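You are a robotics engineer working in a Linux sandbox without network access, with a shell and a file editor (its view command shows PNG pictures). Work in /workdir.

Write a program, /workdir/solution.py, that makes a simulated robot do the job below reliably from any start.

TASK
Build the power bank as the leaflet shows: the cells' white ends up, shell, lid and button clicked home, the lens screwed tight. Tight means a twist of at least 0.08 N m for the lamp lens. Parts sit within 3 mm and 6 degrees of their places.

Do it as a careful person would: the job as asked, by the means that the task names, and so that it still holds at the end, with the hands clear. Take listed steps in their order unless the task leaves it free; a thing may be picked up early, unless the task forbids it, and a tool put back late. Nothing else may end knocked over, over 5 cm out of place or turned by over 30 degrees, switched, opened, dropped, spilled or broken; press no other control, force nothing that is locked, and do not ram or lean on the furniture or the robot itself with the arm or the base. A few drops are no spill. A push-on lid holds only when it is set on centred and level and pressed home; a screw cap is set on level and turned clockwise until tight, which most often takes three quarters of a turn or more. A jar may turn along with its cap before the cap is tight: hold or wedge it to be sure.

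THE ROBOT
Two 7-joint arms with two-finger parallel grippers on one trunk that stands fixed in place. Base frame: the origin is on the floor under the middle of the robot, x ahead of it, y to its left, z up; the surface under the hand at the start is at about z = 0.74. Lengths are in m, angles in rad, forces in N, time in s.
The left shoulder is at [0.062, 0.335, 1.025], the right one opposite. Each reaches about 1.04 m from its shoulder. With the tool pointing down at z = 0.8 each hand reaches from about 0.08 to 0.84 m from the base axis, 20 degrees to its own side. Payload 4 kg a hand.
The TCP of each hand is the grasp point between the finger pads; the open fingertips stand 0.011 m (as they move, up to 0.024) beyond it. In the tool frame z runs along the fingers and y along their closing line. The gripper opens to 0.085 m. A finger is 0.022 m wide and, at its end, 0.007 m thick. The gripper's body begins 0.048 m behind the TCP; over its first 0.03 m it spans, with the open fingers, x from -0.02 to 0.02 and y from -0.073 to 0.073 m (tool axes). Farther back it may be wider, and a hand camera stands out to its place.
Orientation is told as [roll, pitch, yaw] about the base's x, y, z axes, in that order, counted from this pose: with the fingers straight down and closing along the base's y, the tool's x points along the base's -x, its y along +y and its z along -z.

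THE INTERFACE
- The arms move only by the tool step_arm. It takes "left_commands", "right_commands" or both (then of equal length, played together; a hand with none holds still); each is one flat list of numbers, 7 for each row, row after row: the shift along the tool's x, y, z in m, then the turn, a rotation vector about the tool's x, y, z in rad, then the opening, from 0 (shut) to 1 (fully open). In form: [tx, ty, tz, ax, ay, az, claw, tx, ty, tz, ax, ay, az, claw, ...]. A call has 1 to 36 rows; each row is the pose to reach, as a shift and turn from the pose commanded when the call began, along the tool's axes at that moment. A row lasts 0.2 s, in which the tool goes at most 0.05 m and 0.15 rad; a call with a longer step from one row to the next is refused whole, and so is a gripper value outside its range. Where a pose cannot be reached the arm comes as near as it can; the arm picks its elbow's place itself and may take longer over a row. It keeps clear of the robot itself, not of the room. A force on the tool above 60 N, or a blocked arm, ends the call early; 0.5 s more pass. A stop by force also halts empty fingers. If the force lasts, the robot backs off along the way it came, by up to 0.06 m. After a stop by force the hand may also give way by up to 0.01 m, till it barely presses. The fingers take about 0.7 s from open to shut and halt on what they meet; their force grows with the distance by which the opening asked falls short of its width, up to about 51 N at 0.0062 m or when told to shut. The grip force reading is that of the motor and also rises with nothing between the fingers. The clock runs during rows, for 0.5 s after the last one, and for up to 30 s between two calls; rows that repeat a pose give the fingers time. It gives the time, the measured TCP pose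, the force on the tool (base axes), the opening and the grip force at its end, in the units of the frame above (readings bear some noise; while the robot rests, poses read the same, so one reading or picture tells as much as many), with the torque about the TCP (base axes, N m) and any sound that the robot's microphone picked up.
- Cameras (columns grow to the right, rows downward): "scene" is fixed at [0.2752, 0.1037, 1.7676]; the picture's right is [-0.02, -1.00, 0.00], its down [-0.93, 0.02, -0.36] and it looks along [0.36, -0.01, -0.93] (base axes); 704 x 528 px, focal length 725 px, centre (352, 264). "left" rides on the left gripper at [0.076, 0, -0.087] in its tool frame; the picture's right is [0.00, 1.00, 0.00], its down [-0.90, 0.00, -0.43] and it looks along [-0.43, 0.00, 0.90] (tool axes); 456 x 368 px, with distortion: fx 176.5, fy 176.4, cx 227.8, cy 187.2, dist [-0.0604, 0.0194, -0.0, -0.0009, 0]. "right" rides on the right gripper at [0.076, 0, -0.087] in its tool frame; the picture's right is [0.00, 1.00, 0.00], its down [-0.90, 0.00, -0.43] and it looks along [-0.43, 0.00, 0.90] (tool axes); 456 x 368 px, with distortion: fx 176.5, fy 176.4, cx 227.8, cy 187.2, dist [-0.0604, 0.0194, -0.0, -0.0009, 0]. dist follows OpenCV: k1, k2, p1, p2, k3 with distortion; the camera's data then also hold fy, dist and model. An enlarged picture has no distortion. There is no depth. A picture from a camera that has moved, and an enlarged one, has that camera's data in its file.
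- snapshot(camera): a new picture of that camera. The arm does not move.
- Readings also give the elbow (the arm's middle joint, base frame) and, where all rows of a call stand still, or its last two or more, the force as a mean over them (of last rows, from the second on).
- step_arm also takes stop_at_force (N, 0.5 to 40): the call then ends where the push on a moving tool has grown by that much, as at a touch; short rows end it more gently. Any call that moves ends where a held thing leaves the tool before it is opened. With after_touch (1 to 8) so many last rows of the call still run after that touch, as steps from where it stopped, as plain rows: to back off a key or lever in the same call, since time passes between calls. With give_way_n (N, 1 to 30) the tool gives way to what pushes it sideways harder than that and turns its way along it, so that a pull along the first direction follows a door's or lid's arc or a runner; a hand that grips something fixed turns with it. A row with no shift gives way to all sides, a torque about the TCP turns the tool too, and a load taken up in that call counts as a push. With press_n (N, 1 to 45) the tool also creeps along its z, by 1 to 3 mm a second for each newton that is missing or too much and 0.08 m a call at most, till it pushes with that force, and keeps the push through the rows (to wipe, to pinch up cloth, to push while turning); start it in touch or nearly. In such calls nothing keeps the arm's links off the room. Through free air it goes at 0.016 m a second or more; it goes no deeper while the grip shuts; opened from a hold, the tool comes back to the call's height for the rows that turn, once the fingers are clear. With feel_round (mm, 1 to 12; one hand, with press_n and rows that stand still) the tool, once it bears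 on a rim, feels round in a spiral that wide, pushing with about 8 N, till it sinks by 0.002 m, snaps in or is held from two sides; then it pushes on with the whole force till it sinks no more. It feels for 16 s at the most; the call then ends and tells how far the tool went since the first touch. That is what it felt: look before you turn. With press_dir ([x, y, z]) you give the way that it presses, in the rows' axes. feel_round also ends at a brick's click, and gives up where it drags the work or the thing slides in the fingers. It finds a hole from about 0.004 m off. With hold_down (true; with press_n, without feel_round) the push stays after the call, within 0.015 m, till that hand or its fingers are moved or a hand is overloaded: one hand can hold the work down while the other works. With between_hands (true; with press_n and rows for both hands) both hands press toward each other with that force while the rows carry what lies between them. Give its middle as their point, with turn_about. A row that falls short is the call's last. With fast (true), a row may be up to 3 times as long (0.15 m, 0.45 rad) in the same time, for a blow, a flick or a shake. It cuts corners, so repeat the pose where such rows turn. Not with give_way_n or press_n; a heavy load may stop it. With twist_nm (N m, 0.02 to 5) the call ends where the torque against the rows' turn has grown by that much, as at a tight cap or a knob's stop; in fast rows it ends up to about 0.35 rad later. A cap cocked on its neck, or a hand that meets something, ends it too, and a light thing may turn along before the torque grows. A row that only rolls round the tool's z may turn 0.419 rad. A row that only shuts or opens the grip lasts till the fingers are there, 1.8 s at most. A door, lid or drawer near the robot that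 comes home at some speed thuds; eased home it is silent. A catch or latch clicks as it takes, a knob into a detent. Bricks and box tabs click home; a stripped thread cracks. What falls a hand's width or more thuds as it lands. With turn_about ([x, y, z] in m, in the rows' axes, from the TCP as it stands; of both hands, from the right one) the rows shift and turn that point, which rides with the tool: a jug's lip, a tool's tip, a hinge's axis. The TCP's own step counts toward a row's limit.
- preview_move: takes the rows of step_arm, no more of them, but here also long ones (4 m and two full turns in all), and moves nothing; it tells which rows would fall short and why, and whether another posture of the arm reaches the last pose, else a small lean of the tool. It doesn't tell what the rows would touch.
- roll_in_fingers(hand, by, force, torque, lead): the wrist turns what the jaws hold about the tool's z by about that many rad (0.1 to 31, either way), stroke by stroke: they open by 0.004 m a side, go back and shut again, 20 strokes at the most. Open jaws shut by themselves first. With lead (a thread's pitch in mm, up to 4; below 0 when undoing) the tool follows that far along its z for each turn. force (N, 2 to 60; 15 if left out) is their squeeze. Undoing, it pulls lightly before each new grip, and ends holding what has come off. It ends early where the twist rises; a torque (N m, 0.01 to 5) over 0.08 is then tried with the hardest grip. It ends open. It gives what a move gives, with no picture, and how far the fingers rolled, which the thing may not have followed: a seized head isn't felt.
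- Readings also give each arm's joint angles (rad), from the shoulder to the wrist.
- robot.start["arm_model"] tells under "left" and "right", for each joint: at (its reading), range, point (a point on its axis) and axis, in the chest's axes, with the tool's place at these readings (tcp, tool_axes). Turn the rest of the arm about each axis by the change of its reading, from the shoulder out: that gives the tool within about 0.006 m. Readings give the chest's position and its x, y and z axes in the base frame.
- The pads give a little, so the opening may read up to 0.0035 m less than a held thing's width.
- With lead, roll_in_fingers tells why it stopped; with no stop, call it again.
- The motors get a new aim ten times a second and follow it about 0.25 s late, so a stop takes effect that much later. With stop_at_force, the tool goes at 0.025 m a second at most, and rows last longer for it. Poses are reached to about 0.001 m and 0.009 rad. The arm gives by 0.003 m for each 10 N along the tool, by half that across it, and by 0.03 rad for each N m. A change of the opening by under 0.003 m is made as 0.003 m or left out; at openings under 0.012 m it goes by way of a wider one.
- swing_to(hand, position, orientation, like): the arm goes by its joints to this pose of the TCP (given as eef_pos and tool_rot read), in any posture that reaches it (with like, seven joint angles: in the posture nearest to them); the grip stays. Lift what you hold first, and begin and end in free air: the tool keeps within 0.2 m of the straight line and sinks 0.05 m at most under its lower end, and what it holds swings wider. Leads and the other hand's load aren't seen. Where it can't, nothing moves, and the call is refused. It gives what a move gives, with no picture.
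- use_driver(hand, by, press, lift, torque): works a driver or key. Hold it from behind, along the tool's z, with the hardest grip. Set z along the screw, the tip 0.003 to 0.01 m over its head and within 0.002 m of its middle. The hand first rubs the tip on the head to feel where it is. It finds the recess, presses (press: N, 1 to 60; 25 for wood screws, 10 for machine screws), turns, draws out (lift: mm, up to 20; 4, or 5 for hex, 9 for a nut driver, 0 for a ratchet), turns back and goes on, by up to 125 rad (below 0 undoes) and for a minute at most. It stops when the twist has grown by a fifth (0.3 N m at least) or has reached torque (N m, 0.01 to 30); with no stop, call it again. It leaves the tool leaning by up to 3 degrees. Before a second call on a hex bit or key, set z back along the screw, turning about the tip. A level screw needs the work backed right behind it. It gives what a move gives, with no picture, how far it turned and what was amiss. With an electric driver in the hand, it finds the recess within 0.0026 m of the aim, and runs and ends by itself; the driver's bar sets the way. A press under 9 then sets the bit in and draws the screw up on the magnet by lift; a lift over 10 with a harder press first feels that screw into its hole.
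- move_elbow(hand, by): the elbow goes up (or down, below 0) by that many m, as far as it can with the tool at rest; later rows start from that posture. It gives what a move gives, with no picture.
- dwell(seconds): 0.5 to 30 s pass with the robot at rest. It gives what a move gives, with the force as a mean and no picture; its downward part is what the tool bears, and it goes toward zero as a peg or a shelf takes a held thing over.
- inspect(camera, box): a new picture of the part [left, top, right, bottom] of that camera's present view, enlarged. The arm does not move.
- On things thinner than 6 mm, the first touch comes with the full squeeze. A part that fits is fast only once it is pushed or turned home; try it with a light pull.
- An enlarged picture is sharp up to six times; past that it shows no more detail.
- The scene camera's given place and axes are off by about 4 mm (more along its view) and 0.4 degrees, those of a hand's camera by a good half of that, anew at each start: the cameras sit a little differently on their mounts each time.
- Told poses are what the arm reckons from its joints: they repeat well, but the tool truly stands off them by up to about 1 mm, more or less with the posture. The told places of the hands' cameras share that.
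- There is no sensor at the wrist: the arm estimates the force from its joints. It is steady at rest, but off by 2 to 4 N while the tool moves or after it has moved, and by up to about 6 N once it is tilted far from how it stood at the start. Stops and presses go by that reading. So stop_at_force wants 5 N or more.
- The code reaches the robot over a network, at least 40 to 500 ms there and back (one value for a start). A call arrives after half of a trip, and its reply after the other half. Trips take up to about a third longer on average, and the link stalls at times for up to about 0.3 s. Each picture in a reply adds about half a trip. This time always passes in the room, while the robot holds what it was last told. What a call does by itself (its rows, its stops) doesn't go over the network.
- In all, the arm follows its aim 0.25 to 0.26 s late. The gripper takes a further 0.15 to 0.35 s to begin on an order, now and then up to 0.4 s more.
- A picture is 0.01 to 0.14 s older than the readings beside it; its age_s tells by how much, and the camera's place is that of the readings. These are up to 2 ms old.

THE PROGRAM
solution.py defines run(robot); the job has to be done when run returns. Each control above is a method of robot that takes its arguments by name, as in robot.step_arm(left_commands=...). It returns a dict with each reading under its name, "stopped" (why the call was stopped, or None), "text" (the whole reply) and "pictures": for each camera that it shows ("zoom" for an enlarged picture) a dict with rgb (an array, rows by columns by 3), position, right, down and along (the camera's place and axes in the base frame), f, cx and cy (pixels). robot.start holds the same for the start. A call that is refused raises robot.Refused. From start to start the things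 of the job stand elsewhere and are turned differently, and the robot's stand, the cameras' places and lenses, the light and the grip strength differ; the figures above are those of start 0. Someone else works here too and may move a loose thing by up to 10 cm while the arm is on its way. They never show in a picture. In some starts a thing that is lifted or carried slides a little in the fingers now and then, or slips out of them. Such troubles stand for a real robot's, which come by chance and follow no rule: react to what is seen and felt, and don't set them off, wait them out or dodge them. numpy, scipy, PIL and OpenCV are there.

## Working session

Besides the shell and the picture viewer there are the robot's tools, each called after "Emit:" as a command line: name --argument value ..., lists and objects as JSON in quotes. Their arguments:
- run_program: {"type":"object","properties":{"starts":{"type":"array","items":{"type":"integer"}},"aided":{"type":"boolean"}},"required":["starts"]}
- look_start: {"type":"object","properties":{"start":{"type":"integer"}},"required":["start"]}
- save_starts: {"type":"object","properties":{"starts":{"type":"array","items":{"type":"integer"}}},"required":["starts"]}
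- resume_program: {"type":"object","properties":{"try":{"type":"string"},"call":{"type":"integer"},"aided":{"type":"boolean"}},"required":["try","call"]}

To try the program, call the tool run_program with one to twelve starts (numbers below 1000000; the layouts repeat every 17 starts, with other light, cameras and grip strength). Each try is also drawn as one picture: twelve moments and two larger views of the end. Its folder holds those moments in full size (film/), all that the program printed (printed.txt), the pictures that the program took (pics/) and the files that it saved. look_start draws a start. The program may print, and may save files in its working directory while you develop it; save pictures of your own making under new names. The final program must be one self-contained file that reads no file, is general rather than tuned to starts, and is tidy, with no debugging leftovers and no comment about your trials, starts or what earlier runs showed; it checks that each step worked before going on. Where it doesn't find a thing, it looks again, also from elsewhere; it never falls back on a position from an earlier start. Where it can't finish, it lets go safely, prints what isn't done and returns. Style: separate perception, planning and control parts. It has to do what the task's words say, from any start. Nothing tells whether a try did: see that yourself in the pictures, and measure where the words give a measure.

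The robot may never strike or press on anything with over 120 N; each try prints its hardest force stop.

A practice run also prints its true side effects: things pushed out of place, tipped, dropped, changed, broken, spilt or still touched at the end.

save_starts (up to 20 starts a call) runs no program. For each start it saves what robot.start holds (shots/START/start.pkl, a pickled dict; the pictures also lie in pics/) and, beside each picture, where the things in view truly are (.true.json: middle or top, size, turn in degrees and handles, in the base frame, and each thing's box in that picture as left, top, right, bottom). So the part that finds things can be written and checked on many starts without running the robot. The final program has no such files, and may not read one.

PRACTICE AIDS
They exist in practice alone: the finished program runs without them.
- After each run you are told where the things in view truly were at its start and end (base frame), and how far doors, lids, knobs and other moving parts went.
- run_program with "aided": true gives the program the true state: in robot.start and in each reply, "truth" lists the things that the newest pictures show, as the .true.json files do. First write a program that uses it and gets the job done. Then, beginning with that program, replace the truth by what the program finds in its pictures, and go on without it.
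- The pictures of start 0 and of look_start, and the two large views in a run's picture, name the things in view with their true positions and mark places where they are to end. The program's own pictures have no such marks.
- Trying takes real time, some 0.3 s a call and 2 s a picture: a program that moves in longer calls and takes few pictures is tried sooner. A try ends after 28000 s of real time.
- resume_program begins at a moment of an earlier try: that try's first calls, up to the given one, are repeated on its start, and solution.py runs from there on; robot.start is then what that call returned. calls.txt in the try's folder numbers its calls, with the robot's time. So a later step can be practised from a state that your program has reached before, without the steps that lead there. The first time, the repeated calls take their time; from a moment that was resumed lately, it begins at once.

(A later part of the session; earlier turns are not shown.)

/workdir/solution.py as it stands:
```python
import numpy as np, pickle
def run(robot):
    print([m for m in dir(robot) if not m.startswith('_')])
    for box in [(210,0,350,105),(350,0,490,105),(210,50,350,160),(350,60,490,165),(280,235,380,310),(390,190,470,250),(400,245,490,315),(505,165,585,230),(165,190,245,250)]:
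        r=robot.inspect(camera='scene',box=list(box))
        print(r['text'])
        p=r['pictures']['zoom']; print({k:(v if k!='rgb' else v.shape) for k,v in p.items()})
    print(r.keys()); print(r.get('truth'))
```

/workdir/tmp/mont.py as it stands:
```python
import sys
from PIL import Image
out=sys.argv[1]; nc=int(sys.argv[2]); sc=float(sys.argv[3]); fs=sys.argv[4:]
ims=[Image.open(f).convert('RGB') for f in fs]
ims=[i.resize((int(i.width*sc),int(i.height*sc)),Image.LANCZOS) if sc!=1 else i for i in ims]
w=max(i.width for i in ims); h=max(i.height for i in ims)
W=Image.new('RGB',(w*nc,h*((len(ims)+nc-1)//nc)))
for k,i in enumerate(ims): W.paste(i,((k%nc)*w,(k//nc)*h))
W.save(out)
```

View /workdir/tmp/a.png

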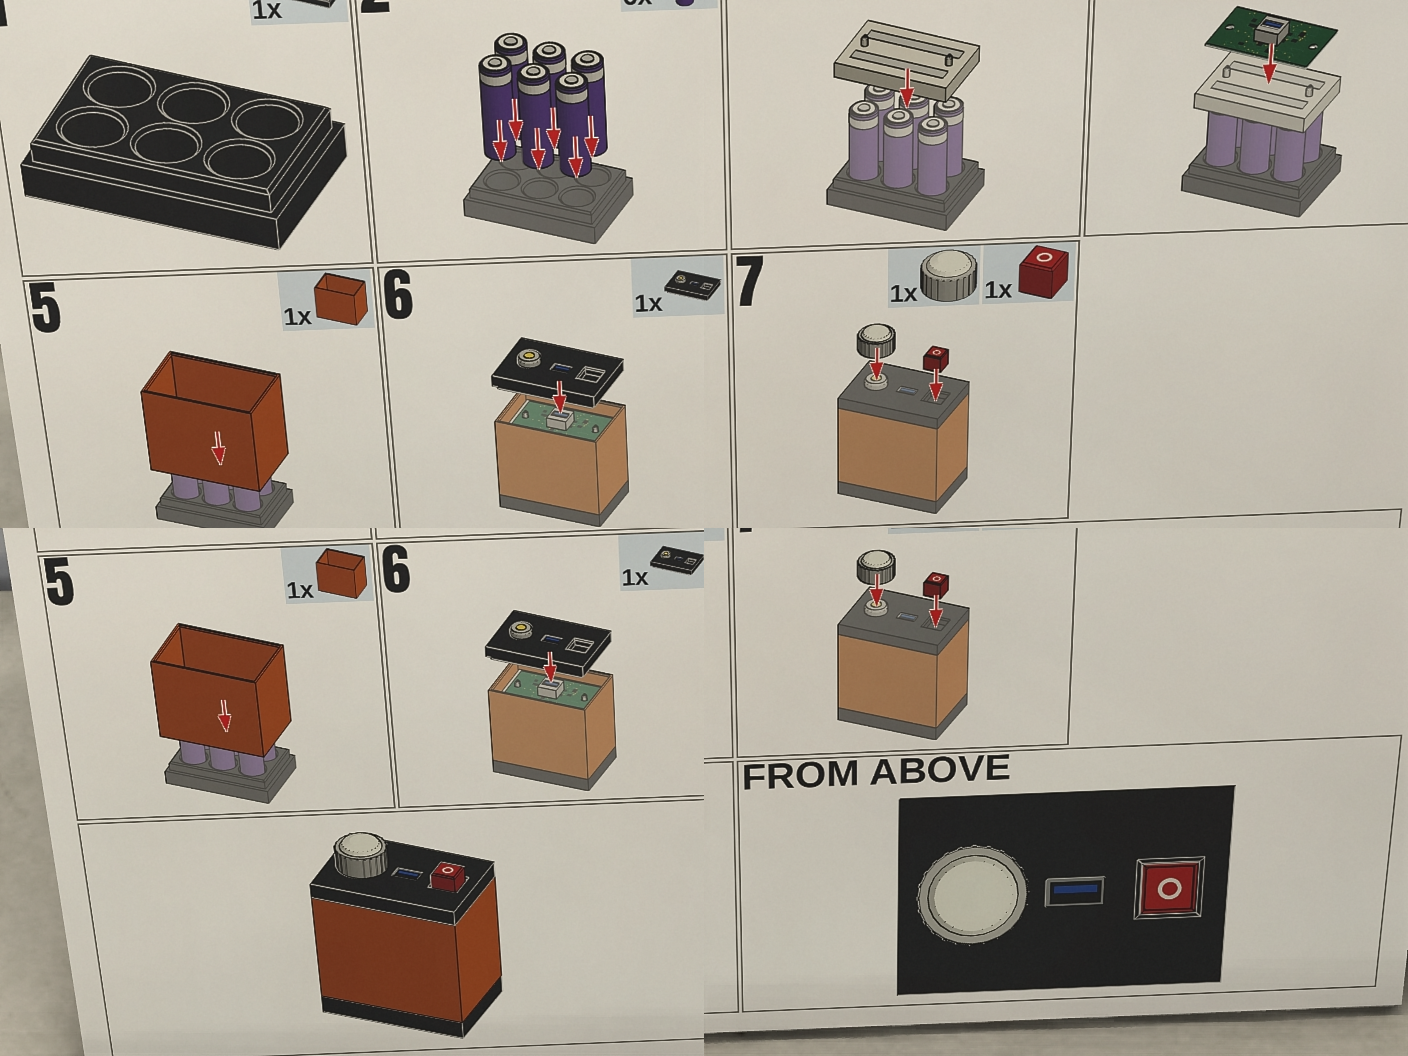

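View /workdir/tmp/b.png

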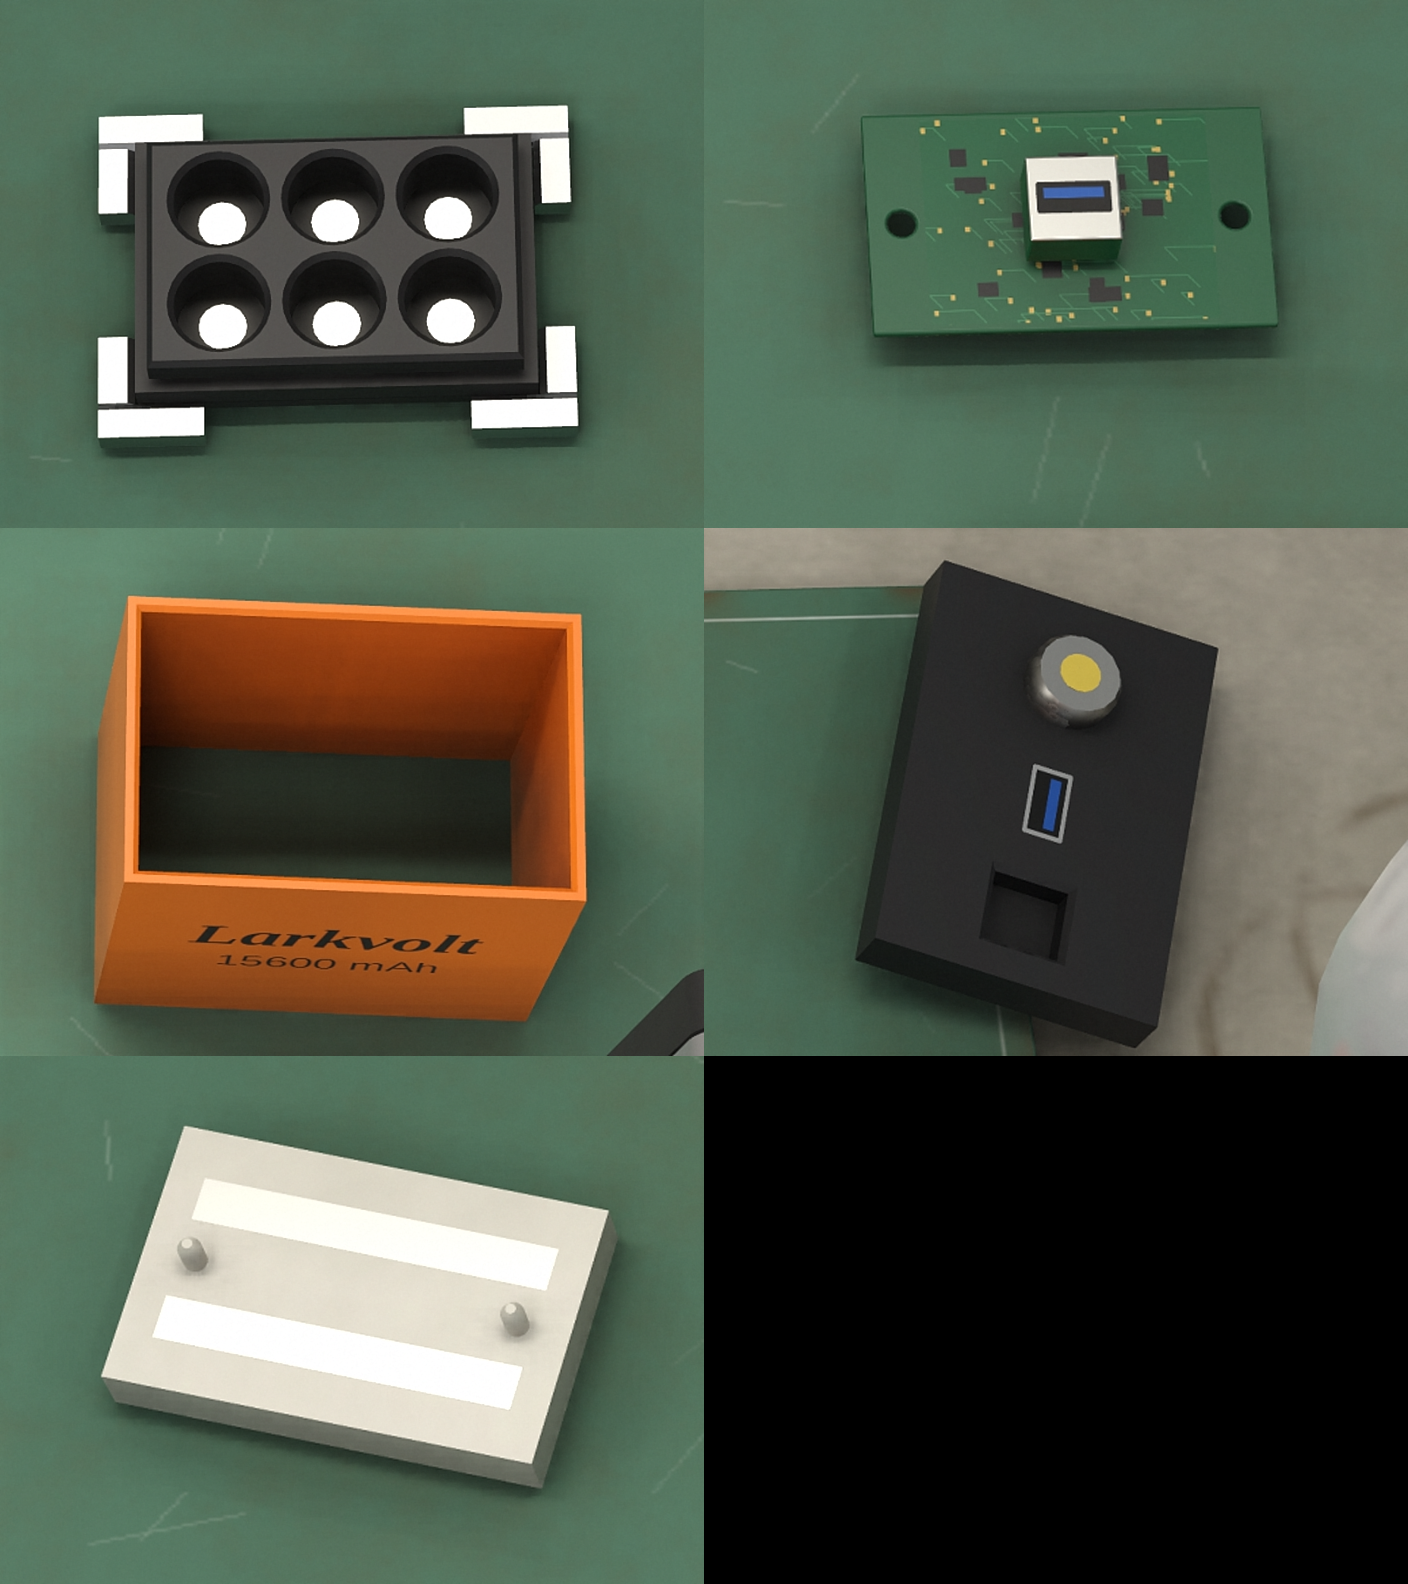

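```bash
cd /workdir; mkdir -p dev; cat > dev/quick.py <<'E'
import numpy as np, pickle, time
from scipy.spatial.transform import Rotation as Rot
R0=np.diag([-1.,1,-1])
def rpy2R(r): return Rot.from_euler('xyz',r).as_matrix()@R0
def ori(yaw,pitch=0,roll=0): return Rot.from_euler('z',yaw,degrees=True).as_matrix()@Rot.from_euler('xy',[roll,pitch],degrees=True).as_matrix()@R0
class Q:
    def __init__(s,robot):
        s.r=robot; s.st=dict(robot.start); s.g={'left':1.,'right':1.}; s.pics=[]
    def pose(s,h): return np.array(s.st[h+'_eef_pos']),rpy2R(s.st[h+'_tool_rot'])
    def upd(s,r):
        s.st.update(r); return r
    def go(s,h,p=None,R=None,g=None,step=0.04,hold=1,**kw):
        p0,Ra=s.pose(h)
        if g is not None: s.g[h]=g
        d=Ra.T@(np.array(p)-p0) if p is not None else np.zeros(3)
        w=Rot.from_matrix(Ra.T@R).as_rotvec() if R is not None else np.zeros(3)
        n=int(max(1,np.ceil(np.linalg.norm(d)/step),np.ceil(np.linalg.norm(w)/0.14)))
        rows=[[*(d*k/n),*(w*k/n),s.g[h]] for k in range(1,n+1)]
        rows+=[rows[-1]]*hold
        t=time.time()
        r=s.upd(s.r.step_arm(**{h+'_commands':[float(x) for x in np.ravel(rows)]},**kw))
        print('go',h,p,'->',r[h+'_eef_pos'],r[h+'_tool_rot'],r['stopped'],r[h+'_joint angles'],'w',r[h+'_width'],'F',r[h+'_force'],'real %.1f'%(time.time()-t),list(r.get('pictures',{})))
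        return r
    def zoom(s,h,P,half,label=''):
        p,R=s.pose(h)
        c=p+R@np.array([.076,0,-.087])
        A=R@np.array([[0,1,0],[-.9027,0,-.4303],[-.4303,0,.9027]]).T
        v=A.T@(np.array(P)-c); x=v[:2]/v[2]; r2=x@x
        x=x*(1-.0604*r2+.0194*r2*r2)
        u=176.5*x+[227.8,187.2]; hw=176.5*half/v[2]
        box=[max(0,u[0]-hw*1.24),max(0,u[1]-hw),min(456,u[0]+hw*1.24),min(368,u[1]+hw)]
        t=time.time()
        r=s.r.inspect(camera=h,box=[int(b) for b in box])
        z=r['pictures']['zoom']
        print('zoom',len(s.pics),label,r['text'],z['rgb'].shape,z['f'],z['cx'],z['cy'],'real %.1f'%(time.time()-t))
        s.pics.append(dict(pic=z,hand=h,pose=(p,R),label=label,truth=r.get('truth'),w=s.st[h+'_width']))
        return r
    def snap(s,h,label=''):
        r=s.r.snapshot(camera=h)
        s.pics.append(dict(pic=r['pictures'][h],hand=h,pose=s.pose(h) if h!='scene' else None,label=label,truth=r.get('truth')))
        return r
    def save(s): pickle.dump(s.pics,open('pics.pkl','wb'))
E
cat dev/quick.py > solution.py; cat >> solution.py <<'E'
def run(robot):
    q=Q(robot)
    r=q.go('left',[0.55,0.30,0.98]); print(r['text'])
    print(robot.preview_move(left_commands=[-0.4,0,0,0,0,0,1]))
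    print(robot.preview_move(left_commands=[0,0,0,0,0,1.0,1, 0,0,0,0,0,-1,1]))
    q.go('right',[0.45,-0.3,1.05])
    H=[0.645,0.13,0.76]
    q.go('left',[0.645,0.13,0.90]); q.snap('left'); q.zoom('left',H,0.05,'holder')
    q.go('left',[0.645,0.13,0.83]); q.snap('left'); q.zoom('left',H,0.045,'holder')
    for g in (1,0.6,0.25,0):
        q.go('left',g=g,hold=5); p,R=q.pose('left'); q.zoom('left',p+R[:,2]*0.01,0.045,'fingers')
    q.go('left',[0.645,0.13,0.90],g=1)
    q.go('left',[0.72,0.315,0.86]); q.zoom('left',[0.74,0.315,0.755],0.045,'cover')
    q.go('left',[0.62,0.251,0.88]); q.zoom('left',[0.616,0.251,0.78],0.04,'cell')
    q.go('left',[0.5,0.4,1.0])
    q.go('right',[0.64,-0.19,0.95]);q.go('right',[0.66,-0.19,0.82]); q.zoom('right',[0.644,-0.192,0.755],0.025,'lens')
    q.go('right',[0.54,-0.18,0.82]); q.zoom('right',[0.523,-0.179,0.753],0.025,'button')
    q.go('right',[0.74,-0.204,0.84]); q.zoom('right',[0.758,-0.204,0.756],0.05,'lid')
    q.go('right',[0.64,-0.1,0.92]); q.zoom('right',[0.615,-0.035,0.783],0.06,'shell')
    q.go('right',[0.70,-0.04,0.90]); q.zoom('right',[0.735,-0.03,0.759],0.04,'board')
    q.save()
E
```

```text
(no output)
```

Emit:
run_program --starts '[0]' --aided true

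```text
start 0: the program ran to its end; ended at 41 s after 35 calls; force stops 0; side effects: none; picture: runs/003_start0/film.png
truly, at the start (base frame, m): lithium cell middle [0.587, 0.458, 0.778], turned -87.0 degrees; lithium cell middle [0.518, -0.009, 0.778], turned -137.0 degrees; lithium cell middle [0.522, 0.434, 0.778], turned 77.0 degrees; lithium cell middle [0.616, 0.251, 0.778], turned -112.0 degrees; lithium cell middle [0.742, 0.118, 0.778], turned -96.0 degrees; lithium cell middle [0.694, 0.437, 0.778], turned 158.0 degrees; contact cover middle [0.74, 0.315, 0.755], turned -104.0 degrees; charging board middle [0.735, -0.03, 0.759], turned -90.0 degrees; power bank shell middle [0.615, -0.035, 0.783], turned -94.0 degrees; power bank lid middle [0.758, -0.204, 0.756], turned 164.0 degrees; power button middle [0.523, -0.179, 0.753], turned -148.0 degrees; lamp lens middle [0.644, -0.192, 0.755], turned -164.0 degrees; cell holder middle [0.645, 0.13, 0.756], turned -90.0 degrees; green work mat middle [0.66, 0.13, 0.747], turned -90.0 degrees
truly, at the end (base frame, m): lithium cell middle [0.518, -0.009, 0.778], turned -137.0 degrees; lithium cell middle [0.522, 0.434, 0.778], turned 77.0 degrees; lithium cell middle [0.616, 0.251, 0.778], turned -112.0 degrees; lithium cell middle [0.742, 0.118, 0.778], turned -96.0 degrees; lithium cell middle [0.694, 0.437, 0.778], turned 158.0 degrees; contact cover middle [0.74, 0.315, 0.755], turned -104.0 degrees; charging board middle [0.735, -0.03, 0.759], turned -90.0 degrees; power bank shell middle [0.615, -0.035, 0.783], turned -94.0 degrees; power bank lid middle [0.758, -0.204, 0.756], turned 164.0 degrees; power button middle [0.523, -0.179, 0.753], turned -148.0 degrees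; lamp lens middle [0.644, -0.192, 0.755], turned -164.0 degrees; cell holder middle [0.645, 0.13, 0.756], turned -90.0 degrees; green work mat middle [0.66, 0.13, 0.747], turned -90.0 degrees; power bank leaflet middle [0.935, 0.082, 0.873], turned -89.0 degrees
.6 []
zoom 7 fingers 2.70 times; it has an f, cx and cy of its own (373, 456, 3) 476.2 229.7 77.5 real 0.9
go left [0.645, 0.13, 0.9] -> [0.6452, 0.131, 0.9008] [0.0, 0.002, 0.0] None [0.691, 0.974, 0.93, 1.03, -0.733, 1.438, -3.067] w 0.0856 F [-0.2, 0.0, 0.1] real 1.0 []
go left [0.72, 0.315, 0.86] -> [0.7195, 0.3144, 0.8598] [0.0, 0.003, 0.0] None [0.305, 1.103, 0.887, 0.836, -0.77, 1.459, -2.829] w 0.0851 F [0.6, 0.8, -0.5] real 1.4 []
zoom 8 cover 4.92 times; it has an f, cx and cy of its own (373, 456, 3) 868.2 226.6 167.3 real 0.6
go left [0.62, 0.251, 0.88] -> [0.6203, 0.2499, 0.8796] [0.0, 0.001, 0.0] None [0.606, 0.901, 0.956, 1.318, -0.73, 1.286, -2.775] w 0.0851 F [0.9, 0.0, 0.5] real 1.0 []
zoom 9 cell 5.14 times; it has an f, cx and cy of its own (373, 456, 3) 906.6 226.6 260.0 real 0.8
go left [0.5, 0.4, 1.0] -> [0.4994, 0.4008, 0.9999] [0.001, 0.0, 0.0] None [0.545, 0.527, 1.114, 1.585, -0.482, 1.335, -2.512] w 0.0851 F [-1.2, -0.1, -0.3] real 1.3 []
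go right [0.64, -0.19, 0.95] -> [0.6403, -0.19, 0.9496] [0.0, 0.002, 0.0] None [0.108, 0.785, -0.284, 1.023, 0.204, 1.361, 2.784] w 0.0851 F [0.3, 0.6, -0.5] real 1.4 []
go right [0.66, -0.19, 0.82] -> [0.6601, -0.1903, 0.8203] [0.0, 0.0, 0.0] None [0.103, 0.953, -0.274, 1.115, 0.25, 1.105, 2.763] w 0.0851 F [0.5, 0.7, -0.3] real 1.1 []
zoom 10 lens 6.77 times; it has an f, cx and cy of its own (373, 456, 3) 1195.1 243.2 276.3 real 0.8
go right [0.54, -0.18, 0.82] -> [0.5398, -0.1802, 0.8201] [0.0, 0.0, 0.0] None [0.133, 0.73, -0.272, 1.611, 0.244, 0.834, 2.639] w 0.0851 F [-0.2, 1.1, -0.8] real 1.2 []
zoom 11 button 6.77 times; it has an f, cx and cy of its own (373, 456, 3) 1195.1 223.0 283.2 real 0.6
go right [0.74, -0.204, 0.84] -> [0.7406, -0.2036, 0.8402] [0.0, 0.0, 0.0] None [0.117, 1.154, -0.26, 0.588, 0.239, 1.417, 2.88] w 0.0851 F [-0.6, -1.1, -1.6] real 1.3 []
zoom 12 lid 4.03 times; it has an f, cx and cy of its own (373, 456, 3) 710.6 230.8 148.0 real 0.6
go right [0.64, -0.1, 0.92] -> [0.6396, -0.1, 0.9197] [0.0, 0.0, 0.0] None [0.262, 0.876, -0.288, 0.937, 0.225, 1.354, 2.644] w 0.0851 F [-0.2, -0.9, -1.0] real 1.2 []
zoom 13 shell 3.74 times; it has an f, cx and cy of its own (373, 456, 3) 660.3 33.1 339.9 real 0.8
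go right [0.7, -0.04, 0.9] -> [0.7, -0.0402, 0.8994] [0.0, 0.0, 0.0] None [0.389, 1.192, -0.258, 0.305, 0.241, 1.655, 2.676] w 0.0851 F [-0.9, -1.2, 0.5] real 1.0 []
zoom 14 board 6.58 times; it has an f, cx and cy of its own (373, 456, 3) 1161.2 183.5 181.1 real 0.6
```

```bash
cd /workdir; ls runs; cat runs/003*/printed.txt | cut -c1-420; ls runs/003*/ runs/003*/pics | grep -v json
```

```text
002_start0
003_start0
go left [0.55, 0.3, 0.98] -> [0.5496, 0.2994, 0.9796] [0.002, 0.002, 0.002] None [0.464, 0.532, 0.656, 1.456, -0.328, 1.267, -2.92] w 0.0851 F [0.6, 1.3, 1.1] real 1.0 []
time: 1.4
left_eef_pos: [0.5496, 0.2994, 0.9796]
left_tool_rot: [0.002, 0.002, 0.002]
left_force: [0.6, 1.3, 1.1]
left_wrist_torque: [-0.25, 0.08, -0.27]
left_width: 0.0851
left_gripper_force: 0.1
left_joint angles: [0.464, 0.532, 0.656, 1.456, -0.328, 1.267, -2.92]
left_elbow: [0.257, 0.239, 1.385]
right_eef_pos: [0.4512, -0.0899, 1.0694]
right_tool_rot: [0.0, 0.0, 0.0]
right_force: [0.5, 0.0, 0.0]
right_wrist_torque: [0.0, 0.09, -0.01]
right_width: 0.0851
right_gripper_force: 0.1
right_joint angles: [0.278, 0.391, -0.417, 1.33, 0.155, 1.454, 2.457]
right_elbow: [0.2129, -0.2929, 1.4152]
left joints allow a turn about the tool's z of: [6.283, -0.698]
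chest position: [0.0001, -0.0001, 1.025]
chest axes: [[1.0, -0.0001, 0.0], [0.0001, 1.0, 0.0], [0.0, 0.0, 1.0]]
{'stopped': None, 'text': 'left hand would fall short: row 1 (row 1: joint 7 at its end (1 is at the shoulder); short by 0.209 m and 0.0 rad; no clear posture reaches the last pose from here)', 'left hand would fall short': 'row 1 (row 1: joint 7 at its end (1 is at the shoulder); short by 0.209 m and 0.0 rad; no clear posture reaches the last pose from here)', 'truth': [{'name': 'lithium cell', 'centre': [0.587, 0.4
{'stopped': None, 'text': 'left hand would fall short: row 2 (row 2: joint 6, 7 at its end (1 is at the shoulder); short by 0.002 m and 0.175 rad; another posture of the arm reaches the last pose)', 'left hand would fall short': 'row 2 (row 2: joint 6, 7 at its end (1 is at the shoulder); short by 0.002 m and 0.175 rad; another posture of the arm reaches the last pose)', 'truth': [{'name': 'lithium cell', 'centre': [
go right [0.45, -0.3, 1.05] -> [0.4494, -0.3002, 1.0502] [0.002, 0.0, 0.0] None [-0.19, 0.223, -0.332, 1.604, 0.073, 1.325, 2.991] w 0.0851 F [-0.6, -0.3, -0.6] real 1.3 []
go left [0.645, 0.13, 0.9] -> [0.645, 0.1303, 0.9] [0.002, 0.0, 0.002] None [0.7, 0.979, 0.949, 1.035, -0.747, 1.438, -3.06] w 0.0851 F [0.7, 1.1, -0.1] real 1.4 []
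zoom 1 holder 4.90 times; it has an f, cx and cy of its own (373, 456, 3) 865.0 231.7 296.6 real 2.3
go left [0.645, 0.13, 0.83] -> [0.6449, 0.13, 0.8301] [0.002, 0.0, 0.002] None [0.705, 1.052, 0.906, 1.126, -0.789, 1.297, -3.019] w 0.0851 F [-1.0, 2.5, -0.5] real 0.9 []
zoom 3 holder 4.00 times; it has an f, cx and cy of its own (373, 456, 3) 705.3 228.8 184.8 real 0.6
go left None -> [0.645, 0.1299, 0.8302] [0.002, 0.0, 0.002] None [0.705, 1.052, 0.906, 1.124, -0.789, 1.297, -3.019] w 0.0851 F [-1.0, 2.5, -0.2] real 1.1 []
zoom 4 fingers 2.70 times; it has an f, cx and cy of its own (373, 456, 3) 476.2 229.7 77.5 real 0.6
go left None -> [0.645, 0.1299, 0.8302] [0.002, 0.0, 0.002] None [0.705, 1.052, 0.906, 1.124, -0.789, 1.297, -3.019] w 0.0512 F [-0.9, 2.4, -0.2] real 1.5 []
zoom 5 fingers 2.70 times; it has an f, cx and cy of its own (373, 456, 3) 476.2 229.7 77.5 real 0.8
go left None -> [0.645, 0.1299, 0.8302] [0.002, 0.0, 0.002] None [0.705, 1.052, 0.906, 1.124, -0.789, 1.297, -3.019] w 0.0211 F [-1.0, 2.5, -0.2] real 1.6 []
zoom 6 fingers 2.70 times; it has an f, cx and cy of its own (373, 456, 3) 476.2 229.7 77.5 real 0.6
go left None -> [0.645, 0.13, 0.8302] [0.002, 0.0, 0.002] None [0.705, 1.052, 0.906, 1.124, -0.789, 1.297, -3.019] w 0.0 F [-0.9, 2.5, -0.3] real 1.6 []
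zoom 7 fingers 2.70 times; it has an f, cx and cy of its own (373, 456, 3) 476.2 229.7 77.5 real 0.9
go left [0.645, 0.13, 0.9] -> [0.6452, 0.131, 0.9008] [0.0, 0.002, 0.0] None [0.691, 0.974, 0.93, 1.03, -0.733, 1.438, -3.067] w 0.0856 F [-0.2, 0.0, 0.1] real 1.0 []
go left [0.72, 0.315, 0.86] -> [0.7195, 0.3144, 0.8598] [0.0, 0.003, 0.0] None [0.305, 1.103, 0.887, 0.836, -0.77, 1.459, -2.829] w 0.0851 F [0.6, 0.8, -0.5] real 1.4 []
zoom 8 cover 4.92 times; it has an f, cx and cy of its own (373, 456, 3) 868.2 226.6 167.3 real 0.6
go left [0.62, 0.251, 0.88] -> [0.6203, 0.2499, 0.8796] [0.0, 0.001, 0.0] None [0.606, 0.901, 0.956, 1.318, -0.73, 1.286, -2.775] w 0.0851 F [0.9, 0.0, 0.5] real 1.0 []
zoom 9 cell 5.14 times; it has an f, cx and cy of its own (373, 456, 3) 906.6 226.6 260.0 real 0.8
go left [0.5, 0.4, 1.0] -> [0.4994, 0.4008, 0.9999] [0.001, 0.0, 0.0] None [0.545, 0.527, 1.114, 1.585, -0.482, 1.335, -2.512] w 0.0851 F [-1.2, -0.1, -0.3] real 1.3 []
go right [0.64, -0.19, 0.95] -> [0.6403, -0.19, 0.9496] [0.0, 0.002, 0.0] None [0.108, 0.785, -0.284, 1.023, 0.204, 1.361, 2.784] w 0.0851 F [0.3, 0.6, -0.5] real 1.4 []
go right [0.66, -0.19, 0.82] -> [0.6601, -0.1903, 0.8203] [0.0, 0.0, 0.0] None [0.103, 0.953, -0.274, 1.115, 0.25, 1.105, 2.763] w 0.0851 F [0.5, 0.7, -0.3] real 1.1 []
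zoom 10 lens 6.77 times; it has an f, cx and cy of its own (373, 456, 3) 1195.1 243.2 276.3 real 0.8
go right [0.54, -0.18, 0.82] -> [0.5398, -0.1802, 0.8201] [0.0, 0.0, 0.0] None [0.133, 0.73, -0.272, 1.611, 0.244, 0.834, 2.639] w 0.0851 F [-0.2, 1.1, -0.8] real 1.2 []
zoom 11 button 6.77 times; it has an f, cx and cy of its own (373, 456, 3) 1195.1 223.0 283.2 real 0.6
go right [0.74, -0.204, 0.84] -> [0.7406, -0.2036, 0.8402] [0.0, 0.0, 0.0] None [0.117, 1.154, -0.26, 0.588, 0.239, 1.417, 2.88] w 0.0851 F [-0.6, -1.1, -1.6] real 1.3 []
zoom 12 lid 4.03 times; it has an f, cx and cy of its own (373, 456, 3) 710.6 230.8 148.0 real 0.6
go right [0.64, -0.1, 0.92] -> [0.6396, -0.1, 0.9197] [0.0, 0.0, 0.0] None [0.262, 0.876, -0.288, 0.937, 0.225, 1.354, 2.644] w 0.0851 F [-0.2, -0.9, -1.0] real 1.2 []
zoom 13 shell 3.74 times; it has an f, cx and cy of its own (373, 456, 3) 660.3 33.1 339.9 real 0.8
go right [0.7, -0.04, 0.9] -> [0.7, -0.0402, 0.8994] [0.0, 0.0, 0.0] None [0.389, 1.192, -0.258, 0.305, 0.241, 1.655, 2.676] w 0.0851 F [-0.9, -1.2, 0.5] real 1.0 []
zoom 14 board 6.58 times; it has an f, cx and cy of its own (373, 456, 3) 1161.2 183.5 181.1 real 0.6
runs/003_start0/:
calls.txt
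film
film.png
pics
pics.pkl
printed.txt
solution.py

runs/003_start0/pics:
000_left.png
000_right.png
000_scene.png
007_left.png
008_zoom.png
010_left.png
011_zoom.png
013_zoom.png
016_zoom.png
018_zoom.png
021_zoom.png
024_zoom.png
027_zoom.png
032_zoom.png
034_zoom.png
036_zoom.png
039_zoom.png
041_zoom.png
```

```bash
cd /workdir; P=runs/003_start0/pics; F=($(ls $P/0[0-9][0-9]_*.png | grep -v 000_)); python3 tmp/mont.py tmp/a.png 3 1 ${F[@]:0:9}; python3 tmp/mont.py tmp/b.png 3 1 ${F[@]:9:6}
```

```text
(no output)
```

View /workdir/tmp/a.png

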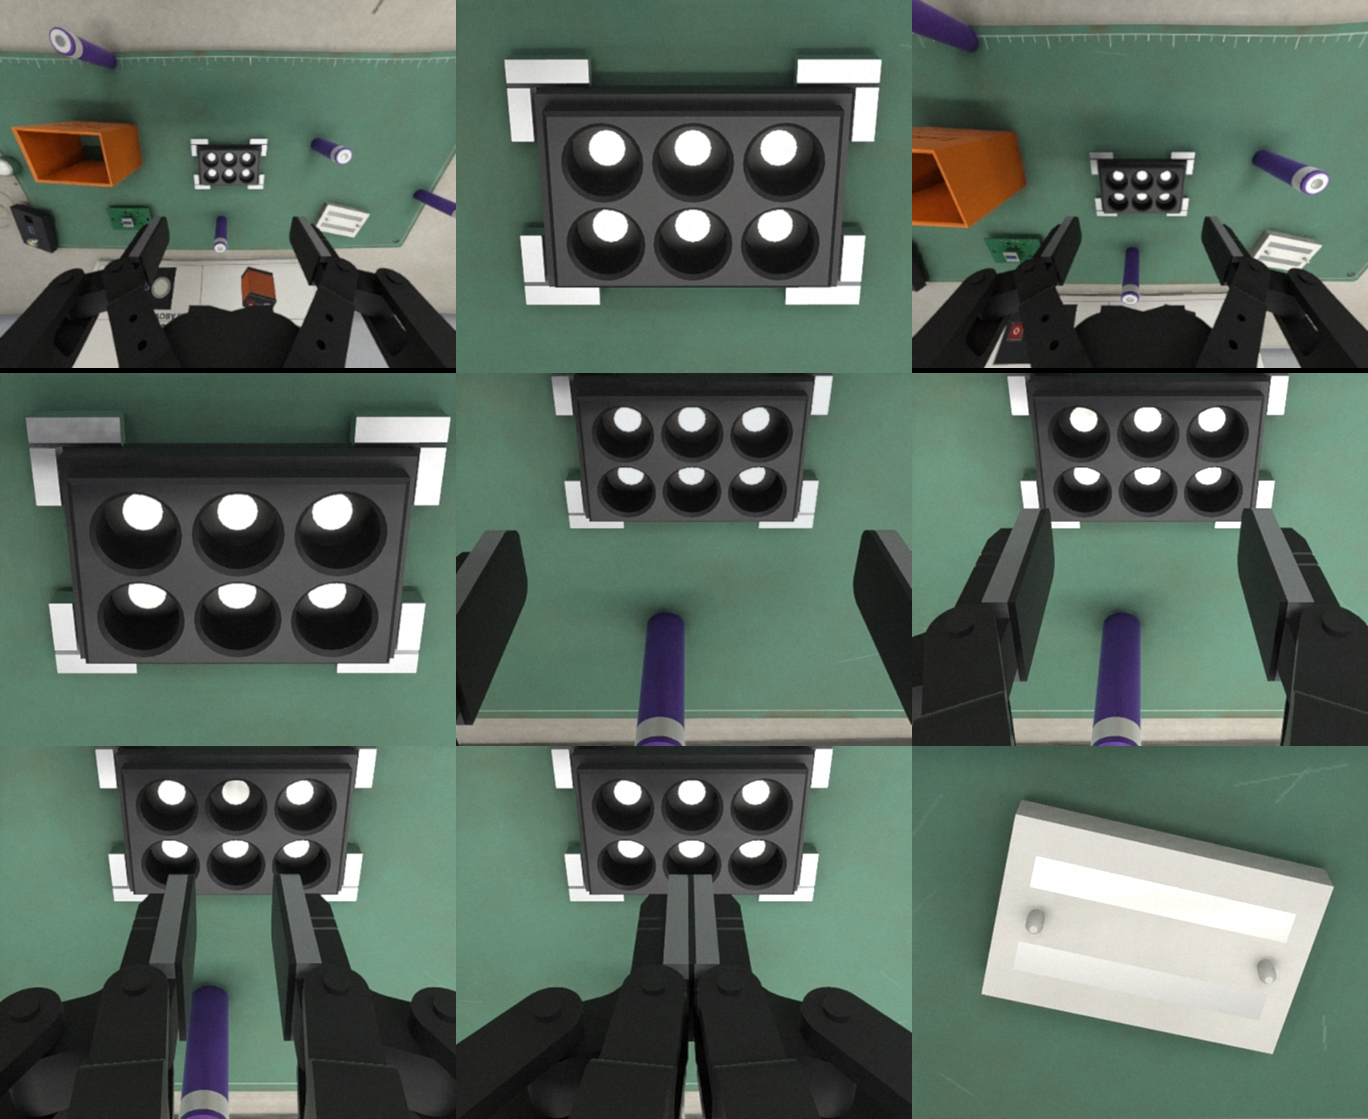

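View /workdir/tmp/b.png

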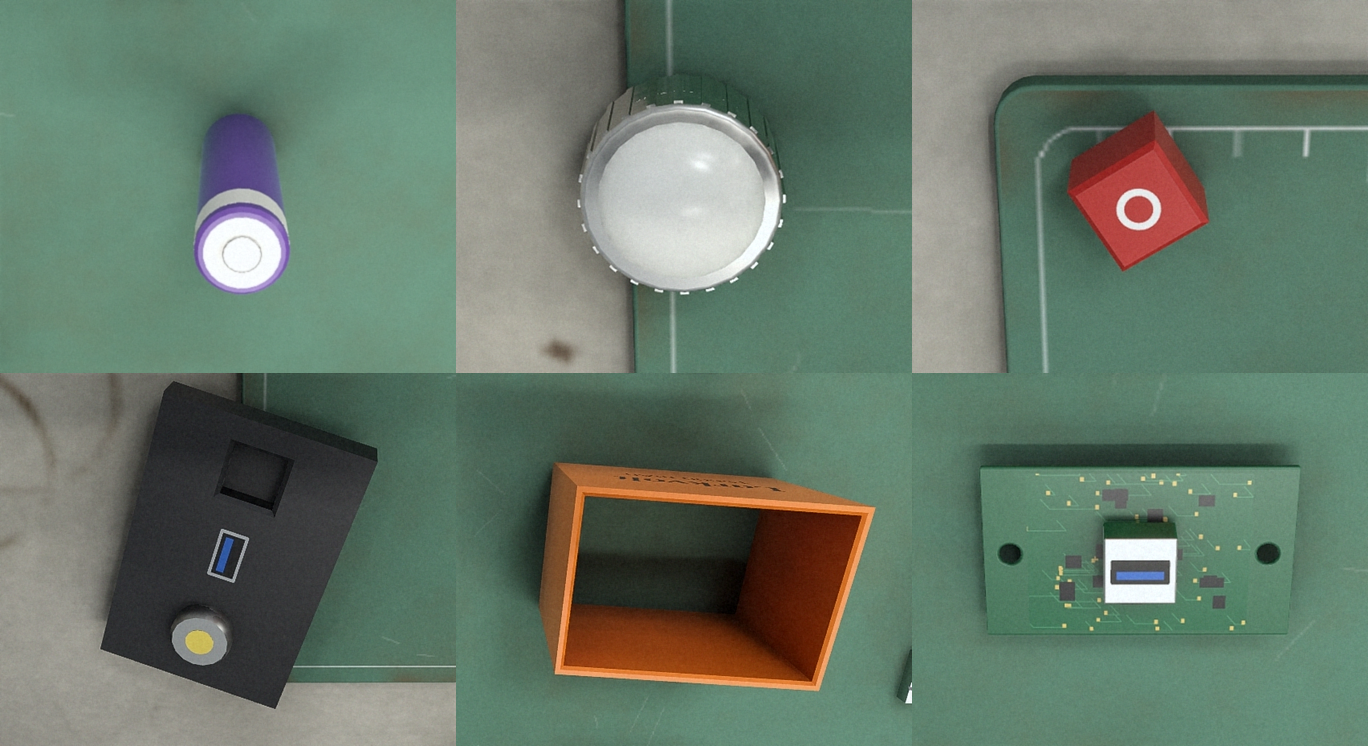

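View /workdir/runs/003_start0/film.png

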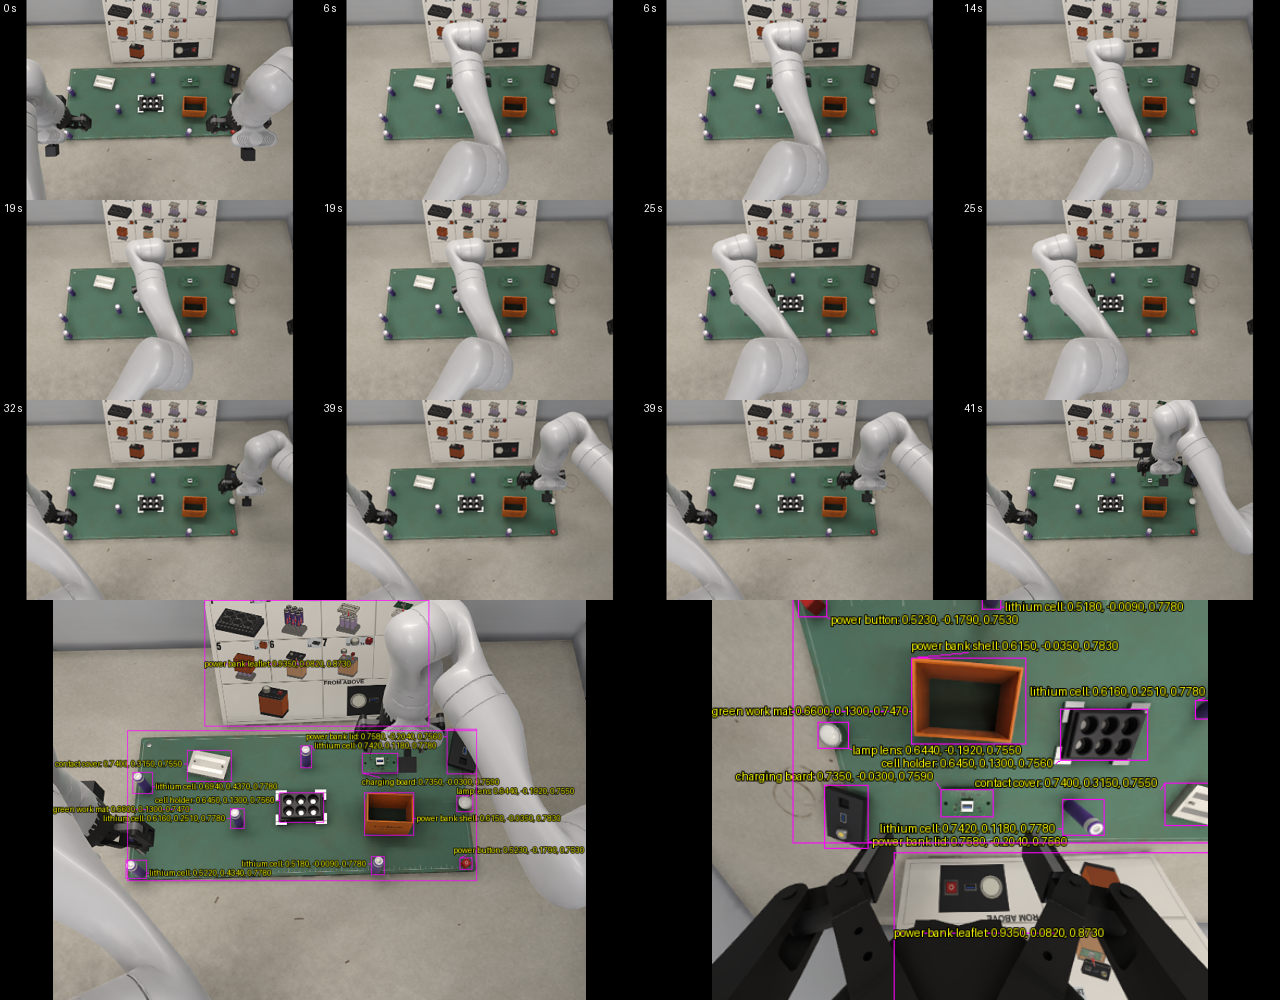

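```bash
cd /workdir; cat >> dev/quick.py <<'E'
    def szoom(s,P,half,label=''):
        c=s.r.start['pictures']['scene']
        v=np.array([c['right'],c['down'],c['along']])@(np.array(P)-c['position'])
        u=c['f']*v[:2]/v[2]+[c['cx'],c['cy']]; hw=c['f']*half/v[2]
        box=[max(0,u[0]-hw*4/3),max(0,u[1]-hw),min(704,u[0]+hw*4/3),min(528,u[1]+hw)]
        r=s.r.inspect(camera='scene',box=[int(b) for b in box])
        print('szoom',len(s.pics),label,r['text'][:10])
        s.pics.append(dict(pic=r['pictures']['zoom'],hand='scene',pose={h:s.pose(h) for h in s.g},label=label,truth=r.get('truth'),w={h:s.st[h+'_width'] for h in s.g}))
def tip(w): return 0.011+np.sqrt(.0571**2-(w/2-.005)**2)-.0430
E
cat dev/quick.py > solution.py; cat >> solution.py <<'E'
def run(robot):
    q=Q(robot)
    q.szoom([0.645,0.08,0.756],0.045,'holder')
    q.szoom([0.772,0.179,0.755],0.045,'cover')
    q.szoom([0.555,0.406,0.778],0.045,'cell')
    q.szoom([0.454,-0.135,0.747],0.03,'button')
    q.szoom([0.93,0.08,0.87],0.2,'leaflet')
    q.go('right',[0.45,-0.35,1.05])
    P=np.array([0.5,0.3,0.88])
    q.go('left',P+[0,0,.05],ori(-49)); q.go('left',P)
    q.szoom(P+[0,0,.09],0.13,'grip open')
    q.go('left',g=0.25,hold=5); q.szoom(P+[0,0,.03],0.065,'grip 21')
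    q.go('left',P,ori(-139),g=0.25); q.szoom(P+[0,0,.09],0.13,'grip side')
    def show(h,label):
        # turn the underside toward the side camera
        z=np.array([-0.35,0.85,-0.35]); z/=np.linalg.norm(z)
        p,R=q.pose(h)
        ax=np.cross(R[:,2],z); a=np.arcsin(np.linalg.norm(ax)); ax/=np.linalg.norm(ax)
        T=np.array([0.45,0.28,0.93]) if h=='left' else np.array([0.45,0.15,0.93])
        q.go(h,T+[0,0,.05]); q.go(h,T,Rot.from_rotvec(ax*a).as_matrix()@R)
        pp,RR=q.pose(h); q.szoom(pp+RR[:,2]*0.02,0.05,label)
        q.go(h,T+[0,0,.05],R)
    def take(h,xy,yaw,w,ztip,label,hi=0.93):
        q.go(h,[*xy,hi],ori(yaw),g=(w+0.016)/0.085)
        z=ztip+tip(w)
        q.go(h,[*xy,z+0.03]); q.go(h,[*xy,z],step=0.01)
        q.go(h,g=0,hold=5); q.go(h,[*xy,hi])
        p,R=q.pose(h); q.zoom(h,p+R[:,2]*0.02,0.045,label+' in hand')
        show(h,label)
        if label=='board': q.szoom([0.735,-0.08,0.75],0.04,'stand'); q.go(h,[0.69,-0.08,0.92],ori(0)); q.zoom(h,[0.735,-0.08,0.75],0.04,'stand')
        q.go(h,[*xy,hi],ori(yaw)); q.go(h,[*xy,z+0.02]); q.go(h,[*xy,z+0.0005],step=0.01)
        q.go(h,g=(w+0.016)/0.085,hold=5); q.go(h,[*xy,hi])
    take('left',[0.772,0.179],-63,0.049,0.748,'cover',0.88)
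    q.go('left',[0.5,0.3,1.0]); q.go('left',[0.35,0.55,1.15])
    take('right',[0.722,-0.239],114,0.056,0.749,'lid',0.9)
    q.save()
E
```

```text
(no output)
```

Emit:
run_program --starts '[8]' --aided true

```text
start 8: the program ran to its end; ended at 65 s after 45 calls; force stops 0; side effects: none; picture: runs/004_start8/film.png
truly, at the start (base frame, m): lithium cell middle [0.589, 0.117, 0.778], turned -76.0 degrees; lithium cell middle [0.523, 0.359, 0.778], turned -168.0 degrees; lithium cell middle [0.555, 0.406, 0.778], turned 92.0 degrees; lithium cell middle [0.665, 0.199, 0.778], turned -54.0 degrees; lithium cell middle [0.741, 0.016, 0.778], turned 128.0 degrees; lithium cell middle [0.599, 0.334, 0.778], turned 47.0 degrees; contact cover middle [0.772, 0.179, 0.755], turned 117.0 degrees; charging board middle [0.735, -0.08, 0.759], turned -90.0 degrees; power bank shell middle [0.631, -0.023, 0.774], turned -28.0 degrees; power bank lid middle [0.722, -0.239, 0.756], turned -66.0 degrees; power button middle [0.454, -0.135, 0.747], turned 164.0 degrees; lamp lens middle [0.797, -0.221, 0.755], turned -41.0 degrees; cell holder middle [0.645, 0.08, 0.756], turned -90.0 degrees; green work mat middle [0.66, 0.08, 0.747], turned -90.0 degrees
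truly, at the end (base frame, m): lithium cell middle [0.589, 0.117, 0.778], turned -76.0 degrees; lithium cell middle [0.523, 0.359, 0.778], turned -168.0 degrees; lithium cell middle [0.555, 0.406, 0.778], turned 92.0 degrees; lithium cell middle [0.665, 0.199, 0.778], turned -54.0 degrees; lithium cell middle [0.741, 0.016, 0.778], turned 128.0 degrees; lithium cell middle [0.599, 0.334, 0.778], turned 47.0 degrees; contact cover middle [0.772, 0.179, 0.755], turned 117.0 degrees; charging board middle [0.735, -0.08, 0.759], turned -90.0 degrees; power bank shell middle [0.632, -0.023, 0.774], turned -28.0 degrees; power bank lid middle [0.514, -0.014, 0.753], turned 148.0 degrees; power button middle [0.454, -0.135, 0.747], turned 164.0 degrees; lamp lens middle [0.797, -0.221, 0.755], turned -41.0 degrees; cell holder middle [0.645, 0.08, 0.756], turned -90.0 degrees; green work mat middle [0.66, 0.08, 0.747], turned -90.0 degrees; power bank leaflet middle [0.932, 0.087, 0.873], turned -90.0 degrees
 one [-0.632, 0.595, -1.131, 1.482, 0.541, 1.407, 3.046] w 0.0725 F [1.6, -1.2, -0.1] real 1.5 []
go right [0.722, -0.239, np.float64(0.7992628931460937)] -> [0.7221, -0.2389, 0.7987] [-0.002, 0.0, 0.424] None [-0.136, 1.251, -0.946, 0.812, 0.901, 1.384, 3.061] w 0.0725 F [1.7, 0.0, 1.7] real 1.4 []
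go right [0.722, -0.239, np.float64(0.7692628931460936)] -> [0.7213, -0.2385, 0.7761] [0.0, 0.0, 0.424] None [-0.14, 1.276, -0.932, 0.833, 0.908, 1.342, 3.051] w 0.0731 F [-2.6, -1.1, 9.3] real 1.5 []
go right None -> [0.7239, -0.2351, 0.7853] [0.005, -0.005, 0.422] stopped in row 1 (right hand): the held thing left the tool; the commanded pose is now the measured one [-0.134, 1.267, -0.935, 0.815, 0.899, 1.354, 3.056] w 0.018 F [1.1, -1.1, 3.8] real 2.4 []
go right [0.722, -0.239, 0.9] -> [0.7206, -0.2384, 0.8995] [0.004, -0.007, 0.422] None [-0.14, 1.211, -1.236, 0.684, 1.087, 1.642, 3.061] w 0.018 F [0.8, -1.8, -0.7] real 1.5 []
zoom 10 lid in hand 2.93 times; it has an f, cx and cy of its own (373, 456, 3) 516.4 229.9 94.6 real 0.8
go right [0.45 0.15 0.98] -> [0.4494, 0.1503, 0.9777] [0.0, -0.011, 0.422] None [0.541, 1.033, -1.211, 0.838, 0.953, 1.681, 2.248] w 0.018 F [0.0, 0.0, 0.4] real 3.2 []
go right [0.45 0.15 0.93] -> [0.4504, 0.1496, 0.9302] [1.204, -0.031, 0.403] None [-0.173, 1.667, -1.721, 1.468, 0.77, 0.84, 2.601] w 0.018 F [-1.3, 1.2, 0.0] real 2.4 []
szoom 11 lid 5.13 times
go right [0.45 0.15 0.98] -> [0.4497, 0.1501, 0.98] [0.003, -0.009, 0.424] None [0.541, 1.026, -1.194, 0.834, 0.934, 1.679, 2.258] w 0.018 F [2.0, -0.5, 2.9] real 2.5 []
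go right [0.722, -0.239, 0.9] -> [0.5714, -0.0235, 0.9437] [0.002, -0.009, 1.117] None [0.138, 1.379, -1.983, 1.035, 1.611, 2.012, 3.054] w 0.018 F [0.9, 0.5, 0.7] real 2.4 []
go right [0.722, -0.239, np.float64(0.7892628931460937)] -> [0.5743, -0.03, 0.9384] [0.002, -0.007, 1.115] None [0.138, 1.417, -2.049, 1.049, 1.677, 2.053, 3.06] w 0.018 F [0.9, 0.2, 2.0] real 1.2 []
go right [0.722, -0.239, np.float64(0.7697628931460936)] -> [0.5766, -0.0348, 0.9349] [0.002, -0.008, 1.115] None [0.124, 1.422, -2.046, 1.058, 1.676, 2.047, 3.065] w 0.018 F [0.1, -0.8, 0.2] real 0.9 []
go right None -> [0.5766, -0.0346, 0.9349] [0.002, -0.007, 1.108] None [0.126, 1.422, -2.044, 1.058, 1.674, 2.047, 3.058] w 0.0725 F [0.5, -0.8, 0.9] real 1.7 []
go right [0.722, -0.239, 0.9] -> [0.5779, -0.0378, 0.9338] [0.002, -0.009, 1.108] None [0.117, 1.424, -2.042, 1.061, 1.674, 2.044, 3.06] w 0.0725 F [1.1, -0.2, 0.5] real 0.5 []
```

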